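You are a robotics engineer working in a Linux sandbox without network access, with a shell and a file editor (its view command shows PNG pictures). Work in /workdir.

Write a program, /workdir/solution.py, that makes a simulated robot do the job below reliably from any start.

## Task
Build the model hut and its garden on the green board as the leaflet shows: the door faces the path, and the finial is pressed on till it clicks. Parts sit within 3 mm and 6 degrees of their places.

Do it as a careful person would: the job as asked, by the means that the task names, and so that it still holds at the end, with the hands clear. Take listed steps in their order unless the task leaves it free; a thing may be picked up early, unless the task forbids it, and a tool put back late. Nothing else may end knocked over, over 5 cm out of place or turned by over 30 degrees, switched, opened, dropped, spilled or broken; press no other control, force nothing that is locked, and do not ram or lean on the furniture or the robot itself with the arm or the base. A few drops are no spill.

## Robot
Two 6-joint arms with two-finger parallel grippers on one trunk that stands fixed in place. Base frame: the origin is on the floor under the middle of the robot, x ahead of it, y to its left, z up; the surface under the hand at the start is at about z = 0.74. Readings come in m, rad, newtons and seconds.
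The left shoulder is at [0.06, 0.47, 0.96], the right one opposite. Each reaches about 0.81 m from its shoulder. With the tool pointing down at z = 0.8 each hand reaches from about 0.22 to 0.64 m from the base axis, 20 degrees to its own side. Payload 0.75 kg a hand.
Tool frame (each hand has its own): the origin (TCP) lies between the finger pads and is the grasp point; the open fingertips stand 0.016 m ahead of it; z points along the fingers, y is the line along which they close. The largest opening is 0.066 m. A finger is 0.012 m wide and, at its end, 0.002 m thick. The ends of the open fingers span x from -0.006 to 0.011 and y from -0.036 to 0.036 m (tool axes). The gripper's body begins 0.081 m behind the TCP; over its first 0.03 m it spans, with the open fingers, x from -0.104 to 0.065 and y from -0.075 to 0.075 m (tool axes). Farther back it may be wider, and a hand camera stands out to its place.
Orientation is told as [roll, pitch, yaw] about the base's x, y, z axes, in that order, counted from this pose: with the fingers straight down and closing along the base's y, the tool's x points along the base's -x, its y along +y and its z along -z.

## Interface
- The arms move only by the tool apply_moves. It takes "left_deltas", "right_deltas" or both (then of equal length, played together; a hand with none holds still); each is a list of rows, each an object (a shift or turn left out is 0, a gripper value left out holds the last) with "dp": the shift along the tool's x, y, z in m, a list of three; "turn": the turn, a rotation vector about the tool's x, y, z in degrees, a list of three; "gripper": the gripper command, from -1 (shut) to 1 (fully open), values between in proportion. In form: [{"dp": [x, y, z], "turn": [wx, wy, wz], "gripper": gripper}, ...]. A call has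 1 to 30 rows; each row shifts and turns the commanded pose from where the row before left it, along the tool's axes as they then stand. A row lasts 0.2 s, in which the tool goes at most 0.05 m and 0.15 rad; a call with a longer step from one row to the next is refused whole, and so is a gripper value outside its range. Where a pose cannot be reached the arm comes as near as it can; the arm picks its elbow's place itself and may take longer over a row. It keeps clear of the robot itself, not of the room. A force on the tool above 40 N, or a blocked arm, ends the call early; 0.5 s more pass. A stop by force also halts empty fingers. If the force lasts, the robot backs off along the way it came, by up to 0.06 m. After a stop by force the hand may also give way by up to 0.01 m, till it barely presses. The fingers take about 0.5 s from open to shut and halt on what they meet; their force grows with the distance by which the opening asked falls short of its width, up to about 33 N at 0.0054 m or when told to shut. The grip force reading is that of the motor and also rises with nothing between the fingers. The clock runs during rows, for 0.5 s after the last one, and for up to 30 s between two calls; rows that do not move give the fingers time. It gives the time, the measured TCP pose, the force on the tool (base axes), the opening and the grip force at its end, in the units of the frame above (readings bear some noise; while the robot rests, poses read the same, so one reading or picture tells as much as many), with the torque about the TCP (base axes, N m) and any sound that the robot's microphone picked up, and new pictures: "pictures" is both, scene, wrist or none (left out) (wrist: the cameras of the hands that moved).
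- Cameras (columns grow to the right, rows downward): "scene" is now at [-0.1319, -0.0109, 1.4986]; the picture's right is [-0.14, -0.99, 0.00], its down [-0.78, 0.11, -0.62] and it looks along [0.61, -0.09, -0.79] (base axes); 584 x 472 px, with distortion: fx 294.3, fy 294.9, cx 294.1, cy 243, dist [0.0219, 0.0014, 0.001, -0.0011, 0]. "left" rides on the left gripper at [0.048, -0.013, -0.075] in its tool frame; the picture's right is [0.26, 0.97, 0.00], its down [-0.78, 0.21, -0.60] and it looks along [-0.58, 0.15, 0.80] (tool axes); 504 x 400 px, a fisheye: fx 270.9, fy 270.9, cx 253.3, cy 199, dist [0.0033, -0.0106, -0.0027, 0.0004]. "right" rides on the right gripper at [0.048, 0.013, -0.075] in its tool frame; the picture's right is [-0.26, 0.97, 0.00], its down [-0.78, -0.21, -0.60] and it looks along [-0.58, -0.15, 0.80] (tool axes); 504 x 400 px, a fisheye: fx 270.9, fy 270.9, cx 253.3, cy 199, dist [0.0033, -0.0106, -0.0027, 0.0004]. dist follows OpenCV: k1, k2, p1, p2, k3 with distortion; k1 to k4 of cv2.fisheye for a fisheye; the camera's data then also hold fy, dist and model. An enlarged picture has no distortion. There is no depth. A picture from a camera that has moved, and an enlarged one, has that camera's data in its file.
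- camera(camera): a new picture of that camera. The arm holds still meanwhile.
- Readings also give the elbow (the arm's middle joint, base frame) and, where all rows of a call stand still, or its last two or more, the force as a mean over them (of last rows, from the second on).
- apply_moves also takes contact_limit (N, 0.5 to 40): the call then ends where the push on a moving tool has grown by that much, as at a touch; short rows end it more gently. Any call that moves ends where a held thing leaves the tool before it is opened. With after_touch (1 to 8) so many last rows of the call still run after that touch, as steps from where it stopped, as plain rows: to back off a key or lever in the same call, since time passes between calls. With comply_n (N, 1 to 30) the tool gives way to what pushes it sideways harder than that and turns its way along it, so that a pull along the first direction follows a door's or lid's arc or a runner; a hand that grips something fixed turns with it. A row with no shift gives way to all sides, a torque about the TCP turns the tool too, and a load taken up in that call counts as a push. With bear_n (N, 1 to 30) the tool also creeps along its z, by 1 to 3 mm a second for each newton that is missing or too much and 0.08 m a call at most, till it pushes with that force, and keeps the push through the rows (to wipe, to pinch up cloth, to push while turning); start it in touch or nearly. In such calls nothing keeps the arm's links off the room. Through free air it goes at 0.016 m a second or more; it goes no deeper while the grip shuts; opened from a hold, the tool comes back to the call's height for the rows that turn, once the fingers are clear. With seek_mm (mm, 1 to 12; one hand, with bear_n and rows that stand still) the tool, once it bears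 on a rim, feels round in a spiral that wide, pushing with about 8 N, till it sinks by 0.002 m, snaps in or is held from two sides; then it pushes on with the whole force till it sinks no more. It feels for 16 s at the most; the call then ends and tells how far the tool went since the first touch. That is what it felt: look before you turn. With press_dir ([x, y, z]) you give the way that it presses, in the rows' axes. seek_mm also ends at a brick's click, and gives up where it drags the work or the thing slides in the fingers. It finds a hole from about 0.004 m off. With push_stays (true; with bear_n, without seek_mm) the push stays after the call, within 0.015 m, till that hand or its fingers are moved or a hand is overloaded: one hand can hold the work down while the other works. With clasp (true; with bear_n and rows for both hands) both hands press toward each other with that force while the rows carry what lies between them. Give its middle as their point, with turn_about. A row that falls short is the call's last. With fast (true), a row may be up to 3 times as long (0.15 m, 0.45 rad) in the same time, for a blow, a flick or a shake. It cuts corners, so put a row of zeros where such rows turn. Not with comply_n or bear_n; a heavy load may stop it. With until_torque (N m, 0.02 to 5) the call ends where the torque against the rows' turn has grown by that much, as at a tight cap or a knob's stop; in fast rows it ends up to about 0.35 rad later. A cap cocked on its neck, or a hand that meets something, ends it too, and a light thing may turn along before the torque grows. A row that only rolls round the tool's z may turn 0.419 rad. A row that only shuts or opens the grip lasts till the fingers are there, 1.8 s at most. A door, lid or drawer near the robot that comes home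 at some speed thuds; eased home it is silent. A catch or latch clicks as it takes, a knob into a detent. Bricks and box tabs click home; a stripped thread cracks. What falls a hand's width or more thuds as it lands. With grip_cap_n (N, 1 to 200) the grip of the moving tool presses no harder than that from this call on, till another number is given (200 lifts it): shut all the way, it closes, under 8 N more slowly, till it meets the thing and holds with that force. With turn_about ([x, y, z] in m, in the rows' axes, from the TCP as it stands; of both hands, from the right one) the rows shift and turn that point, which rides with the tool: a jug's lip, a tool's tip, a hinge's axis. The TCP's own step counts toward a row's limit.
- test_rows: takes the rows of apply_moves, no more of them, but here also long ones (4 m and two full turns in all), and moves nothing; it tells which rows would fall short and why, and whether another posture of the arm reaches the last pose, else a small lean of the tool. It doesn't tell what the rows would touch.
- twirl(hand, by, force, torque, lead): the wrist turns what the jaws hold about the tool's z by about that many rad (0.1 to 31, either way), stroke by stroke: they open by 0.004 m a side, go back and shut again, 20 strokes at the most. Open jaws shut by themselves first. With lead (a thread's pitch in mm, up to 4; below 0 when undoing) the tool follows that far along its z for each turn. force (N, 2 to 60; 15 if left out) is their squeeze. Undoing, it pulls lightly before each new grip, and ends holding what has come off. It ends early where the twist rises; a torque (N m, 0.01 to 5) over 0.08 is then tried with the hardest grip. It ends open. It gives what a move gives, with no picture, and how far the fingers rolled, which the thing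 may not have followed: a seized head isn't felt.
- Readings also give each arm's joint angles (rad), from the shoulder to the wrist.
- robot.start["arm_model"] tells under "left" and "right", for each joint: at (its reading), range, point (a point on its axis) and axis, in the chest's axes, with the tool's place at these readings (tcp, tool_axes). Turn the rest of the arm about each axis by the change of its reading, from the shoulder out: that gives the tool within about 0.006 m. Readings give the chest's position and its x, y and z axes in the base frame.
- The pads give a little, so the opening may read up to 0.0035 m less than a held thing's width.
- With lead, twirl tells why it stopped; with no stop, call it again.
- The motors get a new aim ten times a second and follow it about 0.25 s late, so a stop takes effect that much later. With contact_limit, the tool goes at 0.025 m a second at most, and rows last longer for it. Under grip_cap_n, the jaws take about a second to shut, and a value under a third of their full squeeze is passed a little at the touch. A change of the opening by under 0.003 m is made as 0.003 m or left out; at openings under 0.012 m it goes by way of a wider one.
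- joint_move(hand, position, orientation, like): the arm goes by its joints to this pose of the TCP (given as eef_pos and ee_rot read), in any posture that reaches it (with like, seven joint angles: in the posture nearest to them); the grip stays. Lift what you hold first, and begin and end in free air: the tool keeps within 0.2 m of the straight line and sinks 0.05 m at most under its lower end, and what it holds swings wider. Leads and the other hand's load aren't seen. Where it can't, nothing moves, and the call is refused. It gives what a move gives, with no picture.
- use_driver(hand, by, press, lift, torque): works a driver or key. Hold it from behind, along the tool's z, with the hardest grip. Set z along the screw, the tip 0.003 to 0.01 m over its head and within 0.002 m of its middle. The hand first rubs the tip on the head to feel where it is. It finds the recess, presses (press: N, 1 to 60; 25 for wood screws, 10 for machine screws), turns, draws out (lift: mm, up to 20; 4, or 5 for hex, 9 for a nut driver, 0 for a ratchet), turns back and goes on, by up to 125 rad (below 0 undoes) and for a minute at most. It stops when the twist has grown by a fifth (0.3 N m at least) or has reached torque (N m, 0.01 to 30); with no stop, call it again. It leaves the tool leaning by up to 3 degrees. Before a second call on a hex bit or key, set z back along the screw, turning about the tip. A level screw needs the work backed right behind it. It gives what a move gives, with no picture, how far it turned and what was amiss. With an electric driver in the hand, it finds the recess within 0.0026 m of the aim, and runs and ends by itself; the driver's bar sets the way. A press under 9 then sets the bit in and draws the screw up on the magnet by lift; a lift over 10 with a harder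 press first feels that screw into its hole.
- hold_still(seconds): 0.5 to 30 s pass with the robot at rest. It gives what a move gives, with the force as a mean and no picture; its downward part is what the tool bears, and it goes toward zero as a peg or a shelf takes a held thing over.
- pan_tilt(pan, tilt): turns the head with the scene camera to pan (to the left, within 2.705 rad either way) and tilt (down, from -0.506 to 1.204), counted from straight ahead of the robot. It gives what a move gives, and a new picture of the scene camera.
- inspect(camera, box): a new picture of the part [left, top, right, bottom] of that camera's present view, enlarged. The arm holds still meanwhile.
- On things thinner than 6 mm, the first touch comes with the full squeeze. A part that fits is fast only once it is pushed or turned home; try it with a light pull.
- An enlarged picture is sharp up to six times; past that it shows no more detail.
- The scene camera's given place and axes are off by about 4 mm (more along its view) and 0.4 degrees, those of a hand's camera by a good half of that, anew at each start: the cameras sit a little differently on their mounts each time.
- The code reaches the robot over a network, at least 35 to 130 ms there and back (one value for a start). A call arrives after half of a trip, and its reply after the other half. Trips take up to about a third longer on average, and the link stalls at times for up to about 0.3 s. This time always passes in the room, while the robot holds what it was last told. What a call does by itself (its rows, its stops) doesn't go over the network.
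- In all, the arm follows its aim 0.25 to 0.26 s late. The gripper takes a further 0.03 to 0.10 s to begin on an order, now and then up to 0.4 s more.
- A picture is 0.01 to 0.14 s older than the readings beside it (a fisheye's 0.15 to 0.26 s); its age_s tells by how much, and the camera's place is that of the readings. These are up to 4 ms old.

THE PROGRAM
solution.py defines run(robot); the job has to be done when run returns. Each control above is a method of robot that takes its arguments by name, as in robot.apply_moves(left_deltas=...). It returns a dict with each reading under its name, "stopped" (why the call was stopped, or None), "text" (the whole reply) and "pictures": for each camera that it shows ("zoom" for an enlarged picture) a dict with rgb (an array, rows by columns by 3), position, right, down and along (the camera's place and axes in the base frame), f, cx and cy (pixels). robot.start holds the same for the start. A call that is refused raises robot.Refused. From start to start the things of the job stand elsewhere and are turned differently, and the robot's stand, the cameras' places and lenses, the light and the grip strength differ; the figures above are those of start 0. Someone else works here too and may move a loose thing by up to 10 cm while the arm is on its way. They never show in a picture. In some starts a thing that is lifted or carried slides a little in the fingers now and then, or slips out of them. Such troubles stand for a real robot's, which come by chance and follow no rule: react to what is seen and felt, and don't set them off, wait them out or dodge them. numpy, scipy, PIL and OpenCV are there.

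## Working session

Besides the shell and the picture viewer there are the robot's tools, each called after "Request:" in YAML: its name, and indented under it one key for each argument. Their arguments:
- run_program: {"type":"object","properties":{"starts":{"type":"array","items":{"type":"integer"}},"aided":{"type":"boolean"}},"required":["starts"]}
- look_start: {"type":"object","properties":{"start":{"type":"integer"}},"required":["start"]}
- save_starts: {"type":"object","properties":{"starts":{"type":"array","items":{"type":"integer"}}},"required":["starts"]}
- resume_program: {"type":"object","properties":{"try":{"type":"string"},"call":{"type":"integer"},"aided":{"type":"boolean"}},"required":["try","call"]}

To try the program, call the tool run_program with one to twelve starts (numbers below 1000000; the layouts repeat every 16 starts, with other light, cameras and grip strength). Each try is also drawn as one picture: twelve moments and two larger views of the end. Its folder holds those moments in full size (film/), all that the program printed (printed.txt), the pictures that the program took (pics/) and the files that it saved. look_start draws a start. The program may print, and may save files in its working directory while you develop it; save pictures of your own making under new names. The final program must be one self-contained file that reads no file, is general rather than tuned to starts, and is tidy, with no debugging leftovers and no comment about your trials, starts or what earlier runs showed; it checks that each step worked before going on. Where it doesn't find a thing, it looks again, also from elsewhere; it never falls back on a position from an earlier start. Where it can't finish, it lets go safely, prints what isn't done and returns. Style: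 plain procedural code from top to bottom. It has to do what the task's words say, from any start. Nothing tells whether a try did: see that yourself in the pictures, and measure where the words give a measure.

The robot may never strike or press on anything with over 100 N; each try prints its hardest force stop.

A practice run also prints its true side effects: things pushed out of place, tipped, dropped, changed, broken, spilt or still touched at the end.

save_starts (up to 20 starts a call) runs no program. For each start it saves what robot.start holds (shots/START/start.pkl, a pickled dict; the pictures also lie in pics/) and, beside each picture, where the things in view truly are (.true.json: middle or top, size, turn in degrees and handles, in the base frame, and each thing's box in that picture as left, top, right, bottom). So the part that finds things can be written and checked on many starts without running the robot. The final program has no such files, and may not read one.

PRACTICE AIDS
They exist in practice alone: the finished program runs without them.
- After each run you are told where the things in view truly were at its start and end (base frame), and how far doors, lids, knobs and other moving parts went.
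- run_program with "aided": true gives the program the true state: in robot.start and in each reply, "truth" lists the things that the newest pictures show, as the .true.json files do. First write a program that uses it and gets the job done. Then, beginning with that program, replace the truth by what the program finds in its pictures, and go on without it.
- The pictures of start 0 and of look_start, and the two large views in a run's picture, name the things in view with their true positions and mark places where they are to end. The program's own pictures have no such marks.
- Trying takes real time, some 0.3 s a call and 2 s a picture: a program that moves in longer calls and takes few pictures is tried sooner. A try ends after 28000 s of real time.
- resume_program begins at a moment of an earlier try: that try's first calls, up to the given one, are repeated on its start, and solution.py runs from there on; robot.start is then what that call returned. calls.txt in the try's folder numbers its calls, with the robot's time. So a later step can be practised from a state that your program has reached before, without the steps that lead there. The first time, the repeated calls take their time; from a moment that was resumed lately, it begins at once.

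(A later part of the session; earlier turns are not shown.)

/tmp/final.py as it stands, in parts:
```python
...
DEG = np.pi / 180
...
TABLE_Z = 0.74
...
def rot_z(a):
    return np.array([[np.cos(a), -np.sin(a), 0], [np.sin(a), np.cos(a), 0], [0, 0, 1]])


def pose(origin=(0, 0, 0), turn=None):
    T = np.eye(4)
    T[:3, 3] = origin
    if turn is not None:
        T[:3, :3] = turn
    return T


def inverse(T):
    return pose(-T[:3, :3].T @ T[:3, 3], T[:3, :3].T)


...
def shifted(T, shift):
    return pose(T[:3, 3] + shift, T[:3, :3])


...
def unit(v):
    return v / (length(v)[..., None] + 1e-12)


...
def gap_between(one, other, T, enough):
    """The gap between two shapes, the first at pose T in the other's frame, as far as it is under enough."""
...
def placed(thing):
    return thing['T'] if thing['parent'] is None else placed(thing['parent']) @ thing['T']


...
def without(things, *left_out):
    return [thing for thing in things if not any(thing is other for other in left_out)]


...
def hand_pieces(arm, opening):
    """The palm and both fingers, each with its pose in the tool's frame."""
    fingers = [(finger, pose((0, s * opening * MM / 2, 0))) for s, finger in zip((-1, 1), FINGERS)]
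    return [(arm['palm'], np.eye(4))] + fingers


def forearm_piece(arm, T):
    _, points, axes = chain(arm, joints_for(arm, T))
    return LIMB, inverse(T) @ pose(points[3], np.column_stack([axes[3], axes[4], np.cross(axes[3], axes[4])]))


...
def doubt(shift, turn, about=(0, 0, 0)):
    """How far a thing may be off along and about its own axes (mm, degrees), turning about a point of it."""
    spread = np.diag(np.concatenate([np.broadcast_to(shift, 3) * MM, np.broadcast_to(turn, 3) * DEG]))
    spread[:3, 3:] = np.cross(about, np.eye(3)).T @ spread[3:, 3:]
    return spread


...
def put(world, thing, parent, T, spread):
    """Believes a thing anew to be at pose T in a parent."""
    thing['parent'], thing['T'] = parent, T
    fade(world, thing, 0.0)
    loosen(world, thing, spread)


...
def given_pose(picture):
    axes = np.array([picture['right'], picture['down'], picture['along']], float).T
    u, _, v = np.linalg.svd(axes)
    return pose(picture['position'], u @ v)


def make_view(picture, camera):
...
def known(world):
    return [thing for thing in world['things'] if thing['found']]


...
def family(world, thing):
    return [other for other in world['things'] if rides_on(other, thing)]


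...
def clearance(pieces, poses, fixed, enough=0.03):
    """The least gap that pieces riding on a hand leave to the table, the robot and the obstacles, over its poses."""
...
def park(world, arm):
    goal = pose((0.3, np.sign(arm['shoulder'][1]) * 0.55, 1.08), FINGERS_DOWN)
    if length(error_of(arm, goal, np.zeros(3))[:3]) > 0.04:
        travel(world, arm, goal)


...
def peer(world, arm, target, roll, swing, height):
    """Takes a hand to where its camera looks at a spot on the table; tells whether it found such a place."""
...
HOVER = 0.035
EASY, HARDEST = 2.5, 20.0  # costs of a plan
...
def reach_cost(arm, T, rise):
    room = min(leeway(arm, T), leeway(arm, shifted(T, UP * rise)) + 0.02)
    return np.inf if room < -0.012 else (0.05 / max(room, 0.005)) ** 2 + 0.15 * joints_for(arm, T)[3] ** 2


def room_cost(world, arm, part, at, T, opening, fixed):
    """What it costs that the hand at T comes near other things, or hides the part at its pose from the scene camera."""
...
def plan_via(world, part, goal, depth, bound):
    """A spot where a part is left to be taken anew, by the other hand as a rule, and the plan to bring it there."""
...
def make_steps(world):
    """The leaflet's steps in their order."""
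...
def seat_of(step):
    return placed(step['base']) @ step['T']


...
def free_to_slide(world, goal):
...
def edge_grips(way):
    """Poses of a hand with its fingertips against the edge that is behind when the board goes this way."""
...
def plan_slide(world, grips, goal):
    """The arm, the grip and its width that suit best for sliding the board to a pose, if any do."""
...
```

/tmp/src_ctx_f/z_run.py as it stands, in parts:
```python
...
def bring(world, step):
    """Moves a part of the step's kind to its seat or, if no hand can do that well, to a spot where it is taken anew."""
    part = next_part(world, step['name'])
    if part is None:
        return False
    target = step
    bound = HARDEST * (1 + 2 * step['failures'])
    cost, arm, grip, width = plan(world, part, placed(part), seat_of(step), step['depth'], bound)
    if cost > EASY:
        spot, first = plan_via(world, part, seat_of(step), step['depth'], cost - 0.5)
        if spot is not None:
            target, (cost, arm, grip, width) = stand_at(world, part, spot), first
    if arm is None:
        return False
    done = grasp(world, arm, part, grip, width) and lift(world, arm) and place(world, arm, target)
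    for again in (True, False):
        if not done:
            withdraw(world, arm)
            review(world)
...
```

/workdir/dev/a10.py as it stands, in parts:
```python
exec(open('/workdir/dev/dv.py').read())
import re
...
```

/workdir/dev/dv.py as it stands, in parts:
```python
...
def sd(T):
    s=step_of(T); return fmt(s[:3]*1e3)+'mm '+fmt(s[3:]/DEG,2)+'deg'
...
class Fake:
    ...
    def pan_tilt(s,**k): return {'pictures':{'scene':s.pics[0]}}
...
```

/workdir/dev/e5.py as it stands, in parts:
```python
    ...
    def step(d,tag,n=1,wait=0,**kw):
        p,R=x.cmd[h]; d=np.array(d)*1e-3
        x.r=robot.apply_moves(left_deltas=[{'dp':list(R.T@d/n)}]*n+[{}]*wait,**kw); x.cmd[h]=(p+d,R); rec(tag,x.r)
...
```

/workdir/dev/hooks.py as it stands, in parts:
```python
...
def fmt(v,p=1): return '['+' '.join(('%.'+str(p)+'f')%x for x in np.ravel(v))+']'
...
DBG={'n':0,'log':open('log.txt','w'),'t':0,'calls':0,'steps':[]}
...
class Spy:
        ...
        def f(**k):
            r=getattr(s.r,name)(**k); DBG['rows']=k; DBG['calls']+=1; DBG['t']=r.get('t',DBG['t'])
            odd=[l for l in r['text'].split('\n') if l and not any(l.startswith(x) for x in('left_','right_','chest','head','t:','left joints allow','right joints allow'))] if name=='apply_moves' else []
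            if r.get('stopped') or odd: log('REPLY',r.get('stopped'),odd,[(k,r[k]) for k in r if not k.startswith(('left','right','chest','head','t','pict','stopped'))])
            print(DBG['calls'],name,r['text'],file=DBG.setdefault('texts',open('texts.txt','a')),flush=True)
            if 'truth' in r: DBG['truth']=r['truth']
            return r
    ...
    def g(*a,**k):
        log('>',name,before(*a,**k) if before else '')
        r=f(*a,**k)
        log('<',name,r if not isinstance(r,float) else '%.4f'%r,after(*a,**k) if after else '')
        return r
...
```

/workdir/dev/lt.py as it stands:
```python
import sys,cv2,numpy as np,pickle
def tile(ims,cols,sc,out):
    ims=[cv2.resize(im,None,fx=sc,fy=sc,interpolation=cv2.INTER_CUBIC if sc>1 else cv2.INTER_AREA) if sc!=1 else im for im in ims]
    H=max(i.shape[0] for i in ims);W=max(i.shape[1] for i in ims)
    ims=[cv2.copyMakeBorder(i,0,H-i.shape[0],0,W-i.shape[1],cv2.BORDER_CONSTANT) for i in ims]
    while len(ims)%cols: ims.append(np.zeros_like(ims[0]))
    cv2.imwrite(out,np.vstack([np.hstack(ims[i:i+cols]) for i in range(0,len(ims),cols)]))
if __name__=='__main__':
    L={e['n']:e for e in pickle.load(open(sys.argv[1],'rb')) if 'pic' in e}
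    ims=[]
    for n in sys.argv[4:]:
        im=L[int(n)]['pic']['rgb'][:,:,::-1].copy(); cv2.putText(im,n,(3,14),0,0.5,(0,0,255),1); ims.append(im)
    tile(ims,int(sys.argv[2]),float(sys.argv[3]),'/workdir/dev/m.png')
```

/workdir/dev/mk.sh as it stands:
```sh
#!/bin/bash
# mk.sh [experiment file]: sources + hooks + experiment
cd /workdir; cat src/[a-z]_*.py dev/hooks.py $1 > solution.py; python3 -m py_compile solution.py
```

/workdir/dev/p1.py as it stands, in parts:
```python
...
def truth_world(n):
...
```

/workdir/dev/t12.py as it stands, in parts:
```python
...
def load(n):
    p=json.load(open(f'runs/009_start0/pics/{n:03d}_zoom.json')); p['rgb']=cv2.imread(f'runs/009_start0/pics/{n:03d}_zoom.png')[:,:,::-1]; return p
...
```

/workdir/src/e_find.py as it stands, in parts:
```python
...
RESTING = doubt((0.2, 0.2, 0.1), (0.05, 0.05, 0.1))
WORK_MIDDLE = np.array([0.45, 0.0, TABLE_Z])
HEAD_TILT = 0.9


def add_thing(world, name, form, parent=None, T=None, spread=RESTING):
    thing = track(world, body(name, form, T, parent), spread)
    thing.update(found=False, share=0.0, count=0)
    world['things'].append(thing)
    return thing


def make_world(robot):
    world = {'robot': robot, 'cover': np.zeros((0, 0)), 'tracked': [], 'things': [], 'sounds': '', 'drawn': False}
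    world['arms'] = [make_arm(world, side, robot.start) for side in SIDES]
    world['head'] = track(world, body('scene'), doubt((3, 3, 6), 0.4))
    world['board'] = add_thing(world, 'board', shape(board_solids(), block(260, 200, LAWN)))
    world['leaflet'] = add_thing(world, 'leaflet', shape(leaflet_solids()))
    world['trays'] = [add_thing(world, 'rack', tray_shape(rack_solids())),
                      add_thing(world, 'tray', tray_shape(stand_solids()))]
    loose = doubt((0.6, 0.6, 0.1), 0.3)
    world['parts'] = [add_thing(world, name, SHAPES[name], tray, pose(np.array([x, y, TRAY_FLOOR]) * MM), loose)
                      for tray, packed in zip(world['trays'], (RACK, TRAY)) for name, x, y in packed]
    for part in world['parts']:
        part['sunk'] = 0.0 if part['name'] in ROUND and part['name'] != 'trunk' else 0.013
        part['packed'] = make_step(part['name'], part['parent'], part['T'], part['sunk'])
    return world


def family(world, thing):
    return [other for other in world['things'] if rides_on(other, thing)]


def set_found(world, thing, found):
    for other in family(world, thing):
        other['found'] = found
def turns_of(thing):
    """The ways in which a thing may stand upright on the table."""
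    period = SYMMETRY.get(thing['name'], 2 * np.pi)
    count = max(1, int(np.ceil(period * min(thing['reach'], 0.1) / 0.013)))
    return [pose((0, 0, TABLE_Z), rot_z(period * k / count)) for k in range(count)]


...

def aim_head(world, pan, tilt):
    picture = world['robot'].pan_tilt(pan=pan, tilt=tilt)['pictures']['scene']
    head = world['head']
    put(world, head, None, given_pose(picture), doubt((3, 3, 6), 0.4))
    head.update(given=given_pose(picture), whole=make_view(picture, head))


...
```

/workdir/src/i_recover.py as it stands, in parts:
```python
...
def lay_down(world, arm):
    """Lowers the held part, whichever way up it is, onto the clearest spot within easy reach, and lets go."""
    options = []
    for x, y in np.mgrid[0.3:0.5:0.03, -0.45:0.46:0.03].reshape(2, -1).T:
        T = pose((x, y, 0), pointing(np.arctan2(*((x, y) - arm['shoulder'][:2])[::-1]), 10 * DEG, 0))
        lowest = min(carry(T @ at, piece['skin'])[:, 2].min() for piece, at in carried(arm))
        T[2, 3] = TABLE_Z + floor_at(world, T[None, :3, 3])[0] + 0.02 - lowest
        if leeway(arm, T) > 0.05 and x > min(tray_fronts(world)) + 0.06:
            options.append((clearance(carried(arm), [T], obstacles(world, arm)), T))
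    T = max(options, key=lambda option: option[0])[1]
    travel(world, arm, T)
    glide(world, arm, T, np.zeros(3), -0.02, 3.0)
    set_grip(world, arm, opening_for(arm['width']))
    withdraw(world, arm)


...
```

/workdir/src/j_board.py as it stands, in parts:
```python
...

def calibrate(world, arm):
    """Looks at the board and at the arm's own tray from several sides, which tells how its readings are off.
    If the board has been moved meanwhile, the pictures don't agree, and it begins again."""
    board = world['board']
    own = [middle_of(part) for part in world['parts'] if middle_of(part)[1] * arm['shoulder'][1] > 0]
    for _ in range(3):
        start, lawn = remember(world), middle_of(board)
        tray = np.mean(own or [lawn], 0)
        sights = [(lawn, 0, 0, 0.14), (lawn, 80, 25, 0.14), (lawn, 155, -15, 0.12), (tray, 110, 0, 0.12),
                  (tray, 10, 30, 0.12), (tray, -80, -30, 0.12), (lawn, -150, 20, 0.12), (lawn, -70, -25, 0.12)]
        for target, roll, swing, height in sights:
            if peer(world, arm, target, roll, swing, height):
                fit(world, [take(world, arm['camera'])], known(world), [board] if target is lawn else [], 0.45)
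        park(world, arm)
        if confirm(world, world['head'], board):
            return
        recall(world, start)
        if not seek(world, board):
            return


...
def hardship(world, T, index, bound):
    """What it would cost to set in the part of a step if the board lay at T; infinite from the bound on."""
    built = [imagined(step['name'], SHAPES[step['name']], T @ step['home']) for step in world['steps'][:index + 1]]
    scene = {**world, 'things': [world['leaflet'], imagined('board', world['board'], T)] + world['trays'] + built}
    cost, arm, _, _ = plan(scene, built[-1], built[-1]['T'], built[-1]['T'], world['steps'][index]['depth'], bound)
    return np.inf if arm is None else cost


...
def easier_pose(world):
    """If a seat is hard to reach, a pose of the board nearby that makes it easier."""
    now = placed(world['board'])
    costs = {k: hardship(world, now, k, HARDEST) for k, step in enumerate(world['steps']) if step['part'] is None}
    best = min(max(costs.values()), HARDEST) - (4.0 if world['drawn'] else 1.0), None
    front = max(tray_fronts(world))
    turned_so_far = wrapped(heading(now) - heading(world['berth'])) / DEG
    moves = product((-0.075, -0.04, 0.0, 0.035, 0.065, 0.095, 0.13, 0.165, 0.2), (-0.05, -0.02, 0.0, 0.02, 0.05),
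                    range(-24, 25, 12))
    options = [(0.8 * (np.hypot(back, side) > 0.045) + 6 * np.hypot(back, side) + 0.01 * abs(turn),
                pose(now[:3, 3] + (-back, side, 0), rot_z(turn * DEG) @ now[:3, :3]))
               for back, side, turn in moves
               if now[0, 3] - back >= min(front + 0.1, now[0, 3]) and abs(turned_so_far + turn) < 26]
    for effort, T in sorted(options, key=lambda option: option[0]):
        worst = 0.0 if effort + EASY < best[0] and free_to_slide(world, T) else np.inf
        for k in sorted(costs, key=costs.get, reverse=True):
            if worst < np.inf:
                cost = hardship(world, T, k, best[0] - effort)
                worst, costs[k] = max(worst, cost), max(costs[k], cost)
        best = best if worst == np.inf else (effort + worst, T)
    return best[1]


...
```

```bash
cd /workdir; python3 dev/s.py 039 | cut -c1-260
```

```text
2016 po po po pov po do wiv wi wi pl la me sm fiP tr wi sm fe fev fe fe3 bav ba | t1960  OK
2017 po po po po do wi2 wi pl la me sm fiP trv tr wi0 wiv wi smv sm fe fev fe fev fe bav ba | t2190  OK
    66 c334 L window wall/-18: SLID74 s43 s4 True [0.2 0.0 0.3]
    150 c895 R wide crown/12: F153 GRASPFAIL w65.5 <158 seek True wide crown[317.9 -351.7 744.0][0.0 -0.0 0.2]> {!FAIL}
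2018 po po po po do wi wi pl la me sm fiP tr wi sm fe fe fe ba | t1510  OK
    goal left[470.9 -0.1 739.9][-0.0 0.0 -89.2]
    slide  [485.5 10.8 740.0][0.0 0.0 -86.7]
2023 bo0 po po po po do wi wi pl la me sm fiP tr wi sm fe fe fe bav ba | t1699 me[1.8 0.4 0.2] sm[1.7 0.1 0.2] fi[1.7 -0.4 0.3] OK
    goal left[409.3 59.4 739.8][0.0 -0.0 -1.7]
    slide  [414.6 64.1 740.0][0.0 0.0 0.1]
2024 bo0 po po po po do wi wi pl la me sm fiP trv tr wiv wi smv sm fe fev fe fev fe bav ba | t2157  OK
2025 po po pov po po do wiv wi wi pl la me sm fiP tr wi sm fev fe fev fe fe bav ba | t1817  OK
    goal left[450.6 -4.3 739.8][-0.0 -0.0 1.5]
    slide  [459.0 2.6 740.0][0.0 0.0 2.2]
    goal left[429.6 1.9 740.0][-0.0 -0.0 7.0]
    slide  [421.3 0.4 740.0][0.0 0.0 7.8]
2026 bo0 bo0 po po po po do wi wi pl la me sm fiP trv tr wiv wi sm fev fe fev fe fev fev fev fe bav ba | t2234  OK
2027 po po po po do wi wi pl la me sm fiP tr wi sm fe fe fe ba | t1510  OK
2028 po po po po do wi wi pl la0 lav la me smv sm fiP tr wi sm fe fe fe ba | t1663  OK
    95 c515 R large roof/-12: GRASPFAIL w44.1 <101 seek True large roof[498.8 -150.7 743.8][-0.1 0.0 -92.8]> {!FAIL}
2029 po po po pov po do wiv wi wi pl la me sm fiP tr wi0 wi sm fe fev fe fe bav ba | t1826  OK
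    151 c883 R wide crown/-12: {stopped in row 5 (right hand): the held thing left the tool; the comma} False [300.4 73.2 1.6] <159 seek True wide crown[387.4 -497.1 744.0][-0.0 0.0 0.0]> {!FAIL}
2030 po po po po do wi wi pl la me0 me sm fiP tr wi sm fe fe fe ba | t1525  OK
    102 c548 R medium roof/-30: {stopped in row 7 (right hand): the held thing left the tool; the comma} LIFTFAIL <107 seek True medium roof[315.2 -234.9 744.0][0.0 0.0 -78.7]> {!FAIL}
    goal left[458.2 104.2 739.8][-0.0 0.0 -12.2]
    slide  [456.5 106.1 740.0][0.0 0.0 -13.0]
    goal left[508.2 104.9 739.9][-0.1 0.1 -11.9]
    slide  [503.7 102.6 740.0][0.0 0.0 -12.3]
2031 bo0 po po po po do wi wi pl la me0 me sm fiP trv tr wiv wi smv sm fe fev fe fe bav ba | t2115 la[1.8 0.8 0.1] OK
    117 c599 L medium roof/-42: F120 GRASPFAIL w43.8 <124 seek True medium roof[526.7 -141.2 744.0][0.0 0.0 -0.1]> {!FAIL}
```

```bash
cd /workdir; grep -n "slide\|draw_near\|push_back\|seek.*board\|> grasp.*board" runs/039_start2026/log.txt | cut -c1-150; grep -n "> grasp.*fence\|place fence\|< place" runs/039_start2026/log.txt | tail -32 | cut -c1-120
```

```text
26:25 c59 t147 > draw_near [485.6 -4.3 739.8][0.0 -0.0 25.5]
27:25 c59 t147 > grasp left board tilt 0
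36:27 c72 t194 > slide left[450.6 -4.3 739.8][-0.0 -0.0 1.5]
37:27 c76 t206 < slide None [459.0 2.6 740.0][0.0 0.0 2.2]
40:27 c79 t216 > seek board[459 3 740]
42:28 c80 t216 < seek True board[464.6 1.9 740.0][-0.0 -0.0 7.0]
43:28 c80 t216 > grasp left board tilt 0
53:30 c94 t261 > slide left[429.6 1.9 740.0][-0.0 -0.0 7.0]
54:30 c98 t270 < slide None [421.3 0.4 740.0][0.0 0.0 7.8]
57:30 c101 t280 > seek board[421 0 740]
59:31 c102 t280 < seek True board[421.3 0.0 740.0][-0.0 -0.0 7.5]
60:31 c102 t280 < draw_near None [421.3 0.0 740.0][-0.0 -0.0 7.5]
1145:273 c1475 t2192 > push_back [423.4 -0.5 739.8][0.0 -0.2 7.4]
1146:273 c1475 t2192 < push_back None [423.4 -0.5 739.8][0.0 -0.2 7.4]
1148:273 c1476 t2199 > seek board[423 -0 740]
1150:274 c1477 t2199 < seek True board[423.4 -0.5 739.8][0.0 -0.2 7.4]
580:134 c741 t1077 < place True [0.4 1.1 0.3]
635:143 c809 t1194 < place True [2.2 -0.1 0.1]
668:150 c855 t1262 < place True [0.3 0.4 0.4]
713:167 c901 t1348 < place True [1.2 -0.1 0.0]
765:185 c959 t1454 < place True [0.2 0.6 0.2]
800:194 c1006 t1541 < place True [0.3 1.1 0.4]
802:194 c1006 t1541 > grasp left fence tilt -30
819:197 c1029 t1581 > place fence via
833:202 c1054 t1610 < place True [1.4 -0.1 0.0]
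835:202 c1054 t1610 > grasp right fence tilt -24
851:205 c1077 t1647 > place fence
867:209 c1100 t1671 < place True [0.2 0.0 0.3]
869:209 c1100 t1671 > grasp left fence tilt -30
885:212 c1122 t1707 > place fence via
899:217 c1146 t1736 < place True [2.5 -0.1 0.1]
901:217 c1146 t1736 > grasp right fence tilt -24
916:220 c1168 t1770 > place fence
934:224 c1193 t1800 < place True [0.4 0.1 0.2]
936:224 c1193 t1800 > grasp left fence tilt -30
958:227 c1221 t1844 > place fence via
972:232 c1245 t1872 < place True [0.4 -0.0 0.2]
974:232 c1245 t1872 > grasp right fence tilt -30
992:235 c1271 t1917 > place fence via
1015:244 c1300 t1957 < place True [0.9 0.0 0.3]
1017:244 c1300 t1957 > grasp right fence tilt -30
1032:247 c1320 t1985 > place fence via
1048:252 c1345 t2009 < place True [0.8 -0.1 0.3]
1050:252 c1345 t2009 > grasp right fence tilt -12
1064:255 c1364 t2029 > place fence
1080:259 c1388 t2059 < place True [0.2 0.3 0.4]
1111:266 c1431 t2131 < place True [2.2 -0.2 0.0]
1143:273 c1475 t2192 < place True [0.2 0.2 0.3]
```

```bash
cd /workdir; cat > dev/p9.py <<'E'
exec(open('/workdir/dev/dv.py').read())
w=pickle.load(open('/workdir/runs/039_start2026/w1475.pkl','rb')); board=w['board']
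way=(w['berth']-placed(board))[:3,3]; print(way)
goal=shifted(placed(board),way-0.015*unit(way))
print(free_to_slide(w,goal))
for t in without(known(w),*family(w,board)):
    print(t['name'],sd(placed(t)),[round(gap_between(board,t,inverse(placed(t))@shifted(placed(board),way*s),0.05)*1e3,1) for s in (0,0.25,0.5,0.75,1)], round(gap_between(board,t,inverse(placed(t))@w['berth'],0.05)*1e3,1))
a=plan_slide(w,edge_grips(way@placed(board)[:3,:3]),goal); print(a[0] and a[0]['name'])
fixed=[(thing, inverse(placed(thing))) for thing in without(known(w), board)]
for (grip,width,cost),arm in product(list(edge_grips(way@placed(board)[:3,:3])),w['arms']):
    print(arm['name'],sd(placed(board)@grip),'%.1f %.1f %.1f %.1f'%(cost,reach_cost(arm,placed(board)@grip,HOVER),reach_cost(arm,goal@grip,HOVER),room_cost(w,arm,board,placed(board),placed(board)@grip,66,fixed)))
E
python3 dev/p9.py
```

```text
[ 0.06 -0.    0.  ]
True
leaflet [709.5 -50.4 740.8]mm [0.06 0.02 -95.73]deg [50.0, 50.0, 50.0, 50.0, 50.0] 50.0
rack [453.6 300.1 740.7]mm [0.22 -0.07 -90.48]deg [np.float64(46.0), np.float64(47.3), np.float64(47.8), np.float64(49.2), np.float64(49.5)] 18.8
tray [446.4 -309.9 740.1]mm [0.03 -0.01 -88.31]deg [50.0, 50.0, 50.0, 50.0, 50.0] 22.2
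None
left [283.9 6.7 764.6]mm [-11.15 171.44 0.82]deg 0.0 0.0 0.0 inf
right [283.9 6.7 764.6]mm [-11.15 171.44 0.82]deg 0.0 0.0 0.0 inf
left [281.7 6.5 764.2]mm [-10.63 163.47 1.53]deg 0.2 0.0 0.0 inf
right [281.7 6.5 764.2]mm [-10.63 163.47 1.53]deg 0.2 0.0 0.0 inf
left [279.5 6.2 763.4]mm [-10.11 155.50 2.19]deg 0.4 0.1 0.1 inf
right [279.5 6.2 763.4]mm [-10.11 155.50 2.19]deg 0.4 0.1 0.1 inf
left [277.5 5.9 762.3]mm [-9.59 147.52 2.79]deg 0.6 0.1 0.1 inf
right [277.5 5.9 762.3]mm [-9.59 147.52 2.79]deg 0.6 0.1 0.1 inf
left [275.7 5.7 760.9]mm [-9.07 139.54 3.34]deg 1.0 0.1 0.1 inf
right [275.7 5.7 760.9]mm [-9.07 139.54 3.34]deg 1.0 0.2 0.2 inf
left [274.0 5.5 759.3]mm [-8.55 131.57 3.84]deg 1.4 0.2 0.2 inf
right [274.0 5.5 759.3]mm [-8.55 131.57 3.84]deg 1.4 0.2 0.2 inf
left [283.9 6.7 764.6]mm [-178.62 -11.62 -12.82]deg 0.0 0.0 0.0 inf
right [283.9 6.7 764.6]mm [-178.62 -11.62 -12.82]deg 0.0 0.0 0.0 inf
left [281.7 6.5 764.2]mm [-176.79 -11.50 -25.17]deg 0.2 0.0 0.0 inf
right [281.7 6.5 764.2]mm [-176.79 -11.50 -25.17]deg 0.2 0.0 0.0 inf
left [279.5 6.2 763.4]mm [-174.11 -11.32 -37.34]deg 0.4 0.1 0.1 inf
right [279.5 6.2 763.4]mm [-174.11 -11.32 -37.34]deg 0.4 0.1 0.1 inf
left [277.5 5.9 762.3]mm [-170.61 -11.09 -49.26]deg 0.6 0.1 0.1 inf
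right [277.5 5.9 762.3]mm [-170.61 -11.09 -49.26]deg 0.6 0.1 0.1 inf
left [275.7 5.7 760.9]mm [-166.31 -10.81 -60.88]deg 1.0 0.1 0.1 inf
right [275.7 5.7 760.9]mm [-166.31 -10.81 -60.88]deg 1.0 0.2 0.2 inf
left [274.0 5.5 759.3]mm [-161.24 -10.48 -72.14]deg 1.4 0.2 0.2 inf
right [274.0 5.5 759.3]mm [-161.24 -10.48 -72.14]deg 1.4 0.2 0.2 inf
```

```bash
cd /workdir; cat >> dev/p9.py <<'E'
print()
arm=w['arms'][0]
for grip,width,cost in edge_grips(way@placed(board)[:3,:3]):
    T=placed(board)@grip; palm,*fingers=hand_pieces(arm,66); out=[]
    for nm,p in (('palm',[palm]),('fore',[forearm_piece(arm,T)]),('fing',fingers)):
        gs=[(clearance(p,[T],[f],0.03),f[0]['name']) for f in fixed]; g=min(gs); out.append('%s %.1f %s/%.1f'%(nm,g[0]*1e3,g[1],1e3*clearance(p,[T],fixed[:1],0.03)))
    print(fmt(grip[:3,3]*1e3),*out)
E
python3 dev/p9.py | tail -12
```

```text
[-137.3 25.2 25.3] palm -11.3 small roof/15.9 fore 30.0 barrel/30.0 fing 7.6 barrel/7.6
[-139.5 25.2 24.9] palm -1.4 small roof/2.6 fore 30.0 barrel/30.0 fing 6.9 barrel/6.9
[-141.7 25.2 24.1] palm -8.8 barrel/-8.8 fore 30.0 barrel/30.0 fing 6.3 barrel/6.3
[-143.7 25.2 23.0] palm -18.2 barrel/-18.2 fore 27.3 barrel/27.3 fing 5.6 barrel/5.6
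[-145.6 25.2 21.6] palm -25.4 barrel/-25.4 fore 10.0 barrel/10.0 fing 5.1 barrel/5.1
[-147.3 25.2 20.0] palm -30.2 barrel/-30.2 fore -9.8 barrel/-9.8 fing 4.0 barrel/4.0
[-137.3 25.2 25.3] palm -9.3 medium roof/-5.6 fore 30.0 barrel/30.0 fing 7.6 barrel/7.6
[-139.5 25.2 24.9] palm -23.5 barrel/-23.5 fore 30.0 barrel/30.0 fing 6.9 barrel/6.9
[-141.7 25.2 24.1] palm -43.0 barrel/-43.0 fore 30.0 barrel/30.0 fing 6.3 barrel/6.3
[-143.7 25.2 23.0] palm -58.6 barrel/-58.6 fore 27.3 barrel/27.3 fing 5.6 barrel/5.6
[-145.6 25.2 21.6] palm -71.2 barrel/-71.2 fore 10.0 barrel/10.0 fing 5.1 barrel/5.1
[-147.3 25.2 20.0] palm -83.5 barrel/-83.5 fore -9.8 barrel/-9.8 fing 2.0 barrel/2.0
```

```bash
cd /workdir; python3 - <<'E'
p='src/j_board.py'; s=open(p).read()
a=s.index("    turned_so_far = "); b=s.index("    for effort, T in sorted(options")
s=s[:a]+'''    options = []
    for back, side, turn in product((-0.075, -0.04, 0.0, 0.018, 0.035, 0.065, 0.095, 0.13, 0.165, 0.2),
                                    (-0.05, -0.02, 0.0, 0.02, 0.05), range(-24, 25, 12)):
        T = pose(berth[:3, 3] + (-back, side, 0), rot_z(turn * DEG) @ berth[:3, :3])
        if T[0, 3] >= min(front + 0.1, berth[0, 3]):
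            options.append((0.8 * (np.hypot(back, side) > 0.045) + 6 * np.hypot(back, side) + 0.01 * abs(turn), T))
'''+s[b:]
s=s.replace("""    now = placed(world['board'])
    costs = {k: hardship(world, now, k, HARDEST) for k, step in enumerate(world['steps']) if step['part'] is None}
""","""    now, berth = placed(world['board']), world['berth']
    costs = {k: hardship(world, now, k, HARDEST) for k, step in enumerate(world['steps']) if step['part'] is None}
""")
s=s.replace('"""If a seat is hard to reach, a pose of the board nearby that makes it easier."""','"""If a seat is hard to reach, a pose of the board that makes it easier, as near as may be to where it belongs."""')
open(p,'w').write(s)
E
sed -n '/def easier_pose/,/^# Where the board/p' src/j_board.py; cat > dev/p10.py <<'E'
exec(open('/workdir/dev/p7.py').read().split("def dry")[0])
w=truth_world(10); w['steps']=make_steps(w); B=w['berth']=pose((0.4856,-0.0043,0.74),rot_z(25.5*DEG)); w['board']['T']=B
worst=lambda T:[round(hardship(w,T,k,HARDEST),1) for k in range(19)]
T=easier_pose(w); print(sd(T),worst(T))
w['drawn']=True; w['board']['T']=pose((0.4646,0.0019,0.74),rot_z(7*DEG)); print(worst(w['board']['T']))
T=easier_pose(w); print(T is not None and (sd(T),worst(T)))
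E
python3 dev/p10.py | sed 's/np.float64//g'
```

```text
def easier_pose(world):
    """If a seat is hard to reach, a pose of the board that makes it easier, as near as may be to where it belongs."""
    now, berth = placed(world['board']), world['berth']
    costs = {k: hardship(world, now, k, HARDEST) for k, step in enumerate(world['steps']) if step['part'] is None}
    best = min(max(costs.values()), HARDEST) - (4.0 if world['drawn'] else 1.0), None
    front = max(tray_fronts(world))
    options = []
    for back, side, turn in product((-0.075, -0.04, 0.0, 0.018, 0.035, 0.065, 0.095, 0.13, 0.165, 0.2),
                                    (-0.05, -0.02, 0.0, 0.02, 0.05), range(-24, 25, 12)):
        T = pose(berth[:3, 3] + (-back, side, 0), rot_z(turn * DEG) @ berth[:3, :3])
        if T[0, 3] >= min(front + 0.1, berth[0, 3]):
            options.append((0.8 * (np.hypot(back, side) > 0.045) + 6 * np.hypot(back, side) + 0.01 * abs(turn), T))
    for effort, T in sorted(options, key=lambda option: option[0]):
        worst = 0.0 if effort + EASY < best[0] and free_to_slide(world, T) else np.inf
        for k in sorted(costs, key=costs.get, reverse=True):
            if worst < np.inf:
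                cost = hardship(world, T, k, best[0] - effort)
                worst, costs[k] = max(worst, cost), max(costs[k], cost)
        best = best if worst == np.inf else (effort + worst, T)
    return best[1]


# Where the board can be pinched, between two holes or between a hole and its edge:
[450.6 -4.3 740.0]mm [0.00 0.00 1.50]deg [(0.6), (0.3), (0.8), (0.6), (0.9), (0.6), (0.6), (0.7), (0.6), (0.9), (0.6), (0.9), (2.0), (2.0), (2.0), (1.2), (1.1), (2.2), (2.4)]
[(0.5), (0.3), (0.9), (0.5), (1.2), (0.5), (0.6), (0.2), (0.7), (0.8), (0.5), (1.0), (1.6), (1.9), (2.0), (1.0), (1.0), (3.7), (7.7)]
('[450.6 -4.3 740.0]mm [0.00 0.00 1.50]deg', [(0.6), (0.3), (0.8), (0.6), (0.9), (0.6), (0.6), (0.7), (0.6), (0.9), (0.6), (0.9), (2.0), (2.0), (2.0), (1.2), (1.1), (2.2), (2.4)])
```

```bash
cd /workdir; python3 - <<'E'
p='src/z_run.py'; s=open(p).read()
s=s.replace("""        spot, first = plan_via(world, part, seat_of(step), step['depth'], cost - 0.5)
""","""        gain = 3.0 if part['parent'] is world['board'] else 0.5
        spot, first = plan_via(world, part, seat_of(step), step['depth'], cost - gain)
""")
open(p,'w').write(s)
p='src/e_find.py'; s=open(p).read()
a=s.index("\n\ndef aim_head("); tail=s[a:]; s=s[:a]
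s=s.replace("WORK_MIDDLE = np.array([0.45, 0.0, TABLE_Z])\nHEAD_TILT = 0.9\n","")
open(p,'w').write(s)
p='src/j_board.py'; s=open(p).read()
s=s.replace("def calibrate(world, arm):",'''WORK_MIDDLE = np.array([0.45, 0.0, TABLE_Z])
HEAD_TILT = 0.9


def aim_head(world, pan, tilt):
    picture = world['robot'].pan_tilt(pan=pan, tilt=tilt)['pictures']['scene']
    head = world['head']
    put(world, head, None, given_pose(picture), doubt((3, 3, 6), 0.4))
    head.update(given=given_pose(picture), whole=make_view(picture, head))


def survey(world):
    """Finds the board, the trays with their parts and the leaflet.
    For what isn't seen ahead, the head turns aside, and then the hands look from above."""
    needed = [world['board']] + world['trays']
    for pan in (0.0, 0.45, -0.45):
        missing = [thing for thing in needed if not thing['found']]
        if missing:
            aim_head(world, pan, HEAD_TILT)
        for thing in missing:
            find(world, world['head'], thing, turns_of(thing), WORK_MIDDLE + (0, 0.5 * pan, 0), 0.6 - 0.4 * abs(pan))
    aim_head(world, 0.0, HEAD_TILT)
    facing = [pose((0, 0, TABLE_Z), rot_z(a * DEG)) for a in range(-120, -59, 4)]
    find(world, world['head'], world['leaflet'], facing, WORK_MIDDLE + (0.25, 0, 0), 0.35, 0.2)
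    for aside, arm in product((0.0, 0.3), world['arms']):
        missing = [thing for thing in needed if not thing['found']]
        spot = WORK_MIDDLE + (0, aside * np.sign(arm['shoulder'][1]), 0)
        if missing and peer(world, arm, spot, 0, 0, 0.28):
            for thing in missing:
                find(world, arm['camera'], thing, turns_of(thing), spot, 0.2)
    return all(thing['found'] for thing in needed)


def calibrate(world, arm):''')
open(p,'w').write(s)
E
tail -c 200 src/e_find.py; cat > dev/e_sv.py <<'E'
_find=find
def find(world,camera,thing,*a):
    if camera is world['head'] and thing['name'] in ('board','rack','tray') and not DBG.get('sv'): return False
    r=_find(world,camera,thing,*a); print(camera['name'],thing['name'],r,sd(placed(thing)),'%.2f'%thing['share']); return r
def _run(robot):
    world=make_world(robot); world['steps']=make_steps(world)
    for arm in world['arms']: park(world,arm)
    ok=survey(world); DBG['sv']=1
    if ok:
        for arm in world['arms'][::-1]: calibrate(world,arm)
        print(*[sd(placed(t)) for t in [world['board']]+world['trays']]); print(bring(world,world['steps'][0]))
E
dev/mk.sh dev/e_sv.py
```

```text
      best = thing['share'], remember(world)
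            if best[0] > 0.8:
                break
    recall(world, best[1])
    set_found(world, thing, best[1] is not start)
    return thing['found']
```

Request:
run_program:
  starts: [2032,2047]

```text
start 2032: the program ran to its end; ended at 239 s after 133 calls; force stops 0; side effects: none; picture: runs/040_start2032/film.png
truly, at the start (base frame, m): green garden board middle [0.44, -0.047, 0.75], turned -86.0 degrees; grooved corner post middle [0.52, 0.345, 0.784], turned -90.0 degrees; grooved corner post middle [0.52, 0.285, 0.784], turned -90.0 degrees; grooved corner post middle [0.52, 0.225, 0.784], turned -90.0 degrees; grooved corner post middle [0.52, 0.165, 0.784], turned -90.0 degrees; plain wall panel middle [0.455, 0.2, 0.779], turned -90.0 degrees; window wall panel middle [0.39, 0.31, 0.779], turned -90.0 degrees; window wall panel middle [0.455, 0.31, 0.779], turned -90.0 degrees; door wall panel middle [0.39, 0.2, 0.779], turned -90.0 degrees; large roof tier middle [0.476, -0.301, 0.765], turned -83.0 degrees; medium roof tier middle [0.312, -0.317, 0.761], turned -83.0 degrees; small roof tier middle [0.296, -0.456, 0.763], turned -83.0 degrees; tree trunk middle [0.538, -0.434, 0.791], turned -83.0 degrees; wide tree crown middle [0.406, -0.452, 0.756], turned -83.0 degrees; small tree crown middle [0.482, -0.441, 0.758], turned -83.0 degrees; rain barrel middle [0.27, 0.31, 0.765], turned -90.0 degrees
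truly, at the end (base frame, m): green garden board middle [0.44, -0.047, 0.75], turned -86.0 degrees; grooved corner post middle [0.427, 0.025, 0.79], turned -87.0 degrees; grooved corner post middle [0.519, 0.285, 0.784], turned -90.0 degrees; grooved corner post middle [0.519, 0.225, 0.784], turned -90.0 degrees; grooved corner post middle [0.52, 0.165, 0.784], turned -90.0 degrees; plain wall panel middle [0.455, 0.2, 0.779], turned -90.0 degrees; window wall panel middle [0.389, 0.31, 0.779], turned -90.0 degrees; window wall panel middle [0.454, 0.31, 0.779], turned -90.0 degrees; door wall panel middle [0.39, 0.2, 0.779], turned -90.0 degrees; large roof tier middle [0.476, -0.301, 0.765], turned -83.0 degrees; medium roof tier middle [0.312, -0.317, 0.761], turned -83.0 degrees; small roof tier middle [0.296, -0.456, 0.763], turned -83.0 degrees; tree trunk middle [0.538, -0.434, 0.791], turned -83.0 degrees; wide tree crown middle [0.406, -0.452, 0.756], turned -83.0 degrees; small tree crown middle [0.482, -0.441, 0.758], turned -83.0 degrees; rain barrel middle [0.269, 0.31, 0.765], turned -90.0 degrees
scene leaflet True [609.8 -77.9 740.0][-0.0 -0.0 -85.2] 0.70
left board True [442.0 -41.7 740.0][0.0 0.0 -85.6] 0.92
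left rack False [0.0 0.0 0.0][0.0 0.0 0.0] 0.15
left tray False [0.0 0.0 0.0][0.0 0.0 0.0] 0.10
right rack False [0.0 0.0 0.0][0.0 0.0 0.0] 0.00
right tray False [0.0 0.0 0.0][0.0 0.0 0.0] 0.21
left rack True [393.9 259.3 740.0][-0.0 0.0 -89.2] 0.86
left tray False [0.0 0.0 0.0][0.0 0.0 0.0] 0.15
right tray True [395.6 -362.0 740.0][-0.0 0.0 -82.3] 0.87
[444.4 -46.6 739.6][-0.0 0.1 -86.1] [397.6 255.6 740.1][-0.0 0.0 -89.6] [399.9 -366.1 739.9][-0.0 0.0 -82.4]
True

start 2047: the program ran to its end; ended at 227 s after 122 calls; force stops 0; side effects: none; picture: runs/040_start2047/film.png
truly, at the start (base frame, m): green garden board middle [0.521, 0.098, 0.75], turned 11.0 degrees; grooved corner post middle [0.62, 0.495, 0.784], turned -90.0 degrees; grooved corner post middle [0.62, 0.435, 0.784], turned -90.0 degrees; grooved corner post middle [0.62, 0.375, 0.784], turned -90.0 degrees; grooved corner post middle [0.62, 0.315, 0.784], turned -90.0 degrees; plain wall panel middle [0.555, 0.35, 0.779], turned -90.0 degrees; window wall panel middle [0.49, 0.46, 0.779], turned -90.0 degrees; window wall panel middle [0.555, 0.46, 0.779], turned -90.0 degrees; door wall panel middle [0.49, 0.35, 0.779], turned -90.0 degrees; large roof tier middle [0.595, -0.156, 0.765], turned -93.0 degrees; medium roof tier middle [0.431, -0.141, 0.761], turned -93.0 degrees; small roof tier middle [0.39, -0.275, 0.763], turned -93.0 degrees; tree trunk middle [0.632, -0.298, 0.791], turned -93.0 degrees; wide tree crown middle [0.499, -0.292, 0.756], turned -93.0 degrees; small tree crown middle [0.575, -0.295, 0.758], turned -93.0 degrees; rain barrel middle [0.37, 0.46, 0.765], turned -90.0 degrees
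truly, at the end (base frame, m): green garden board middle [0.521, 0.098, 0.75], turned 11.0 degrees; grooved corner post middle [0.451, 0.076, 0.79], turned -79.0 degrees; grooved corner post middle [0.62, 0.435, 0.784], turned -90.0 degrees; grooved corner post middle [0.62, 0.375, 0.784], turned -90.0 degrees; grooved corner post middle [0.62, 0.315, 0.784], turned -90.0 degrees; plain wall panel middle [0.555, 0.35, 0.779], turned -90.0 degrees; window wall panel middle [0.49, 0.46, 0.779], turned -90.0 degrees; door wall panel middle [0.49, 0.35, 0.779], turned -90.0 degrees; large roof tier middle [0.595, -0.156, 0.765], turned -93.0 degrees; medium roof tier middle [0.431, -0.141, 0.761], turned -93.0 degrees; small roof tier middle [0.39, -0.275, 0.763], turned -93.0 degrees; tree trunk middle [0.632, -0.298, 0.791], turned -93.0 degrees; wide tree crown middle [0.499, -0.292, 0.756], turned -93.0 degrees; small tree crown middle [0.575, -0.295, 0.758], turned -93.0 degrees; rain barrel middle [0.37, 0.46, 0.765], turned -90.0 degrees; picket fence middle [0.425, 0.488, 0.765], turned -90.0 degrees
scene leaflet True [728.1 139.9 740.0][-0.0 0.0 -83.1] 0.29
left board True [507.9 90.6 740.0][-0.0 0.0 9.8] 0.88
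left rack False [0.0 0.0 0.0][0.0 0.0 0.0] 0.13
left tray True [484.3 -205.1 740.0][-0.0 0.0 -94.6] 0.86
right rack False [0.0 0.0 0.0][0.0 0.0 0.0] 0.09
left rack True [483.9 405.8 740.0][-0.0 0.0 -90.3] 0.91
[521.4 103.9 739.8][-0.0 0.1 11.7] [493.4 410.2 739.8][-0.1 0.0 -89.6] [504.7 -200.4 740.1][-0.0 0.0 -93.1]
True
```

```bash
cd /workdir; cat src/[a-z]_*.py > /tmp/final.py; python3 dev/lint.py /tmp/final.py; dev/mk.sh; rm -rf /tmp/src_ctx_g; cp -r src /tmp/src_ctx_g; df -h /workdir | tail -1
```

```text
unused ['run']
lines 2233 longest 120
/dev/vda        252G   62G   20G  76% /
```

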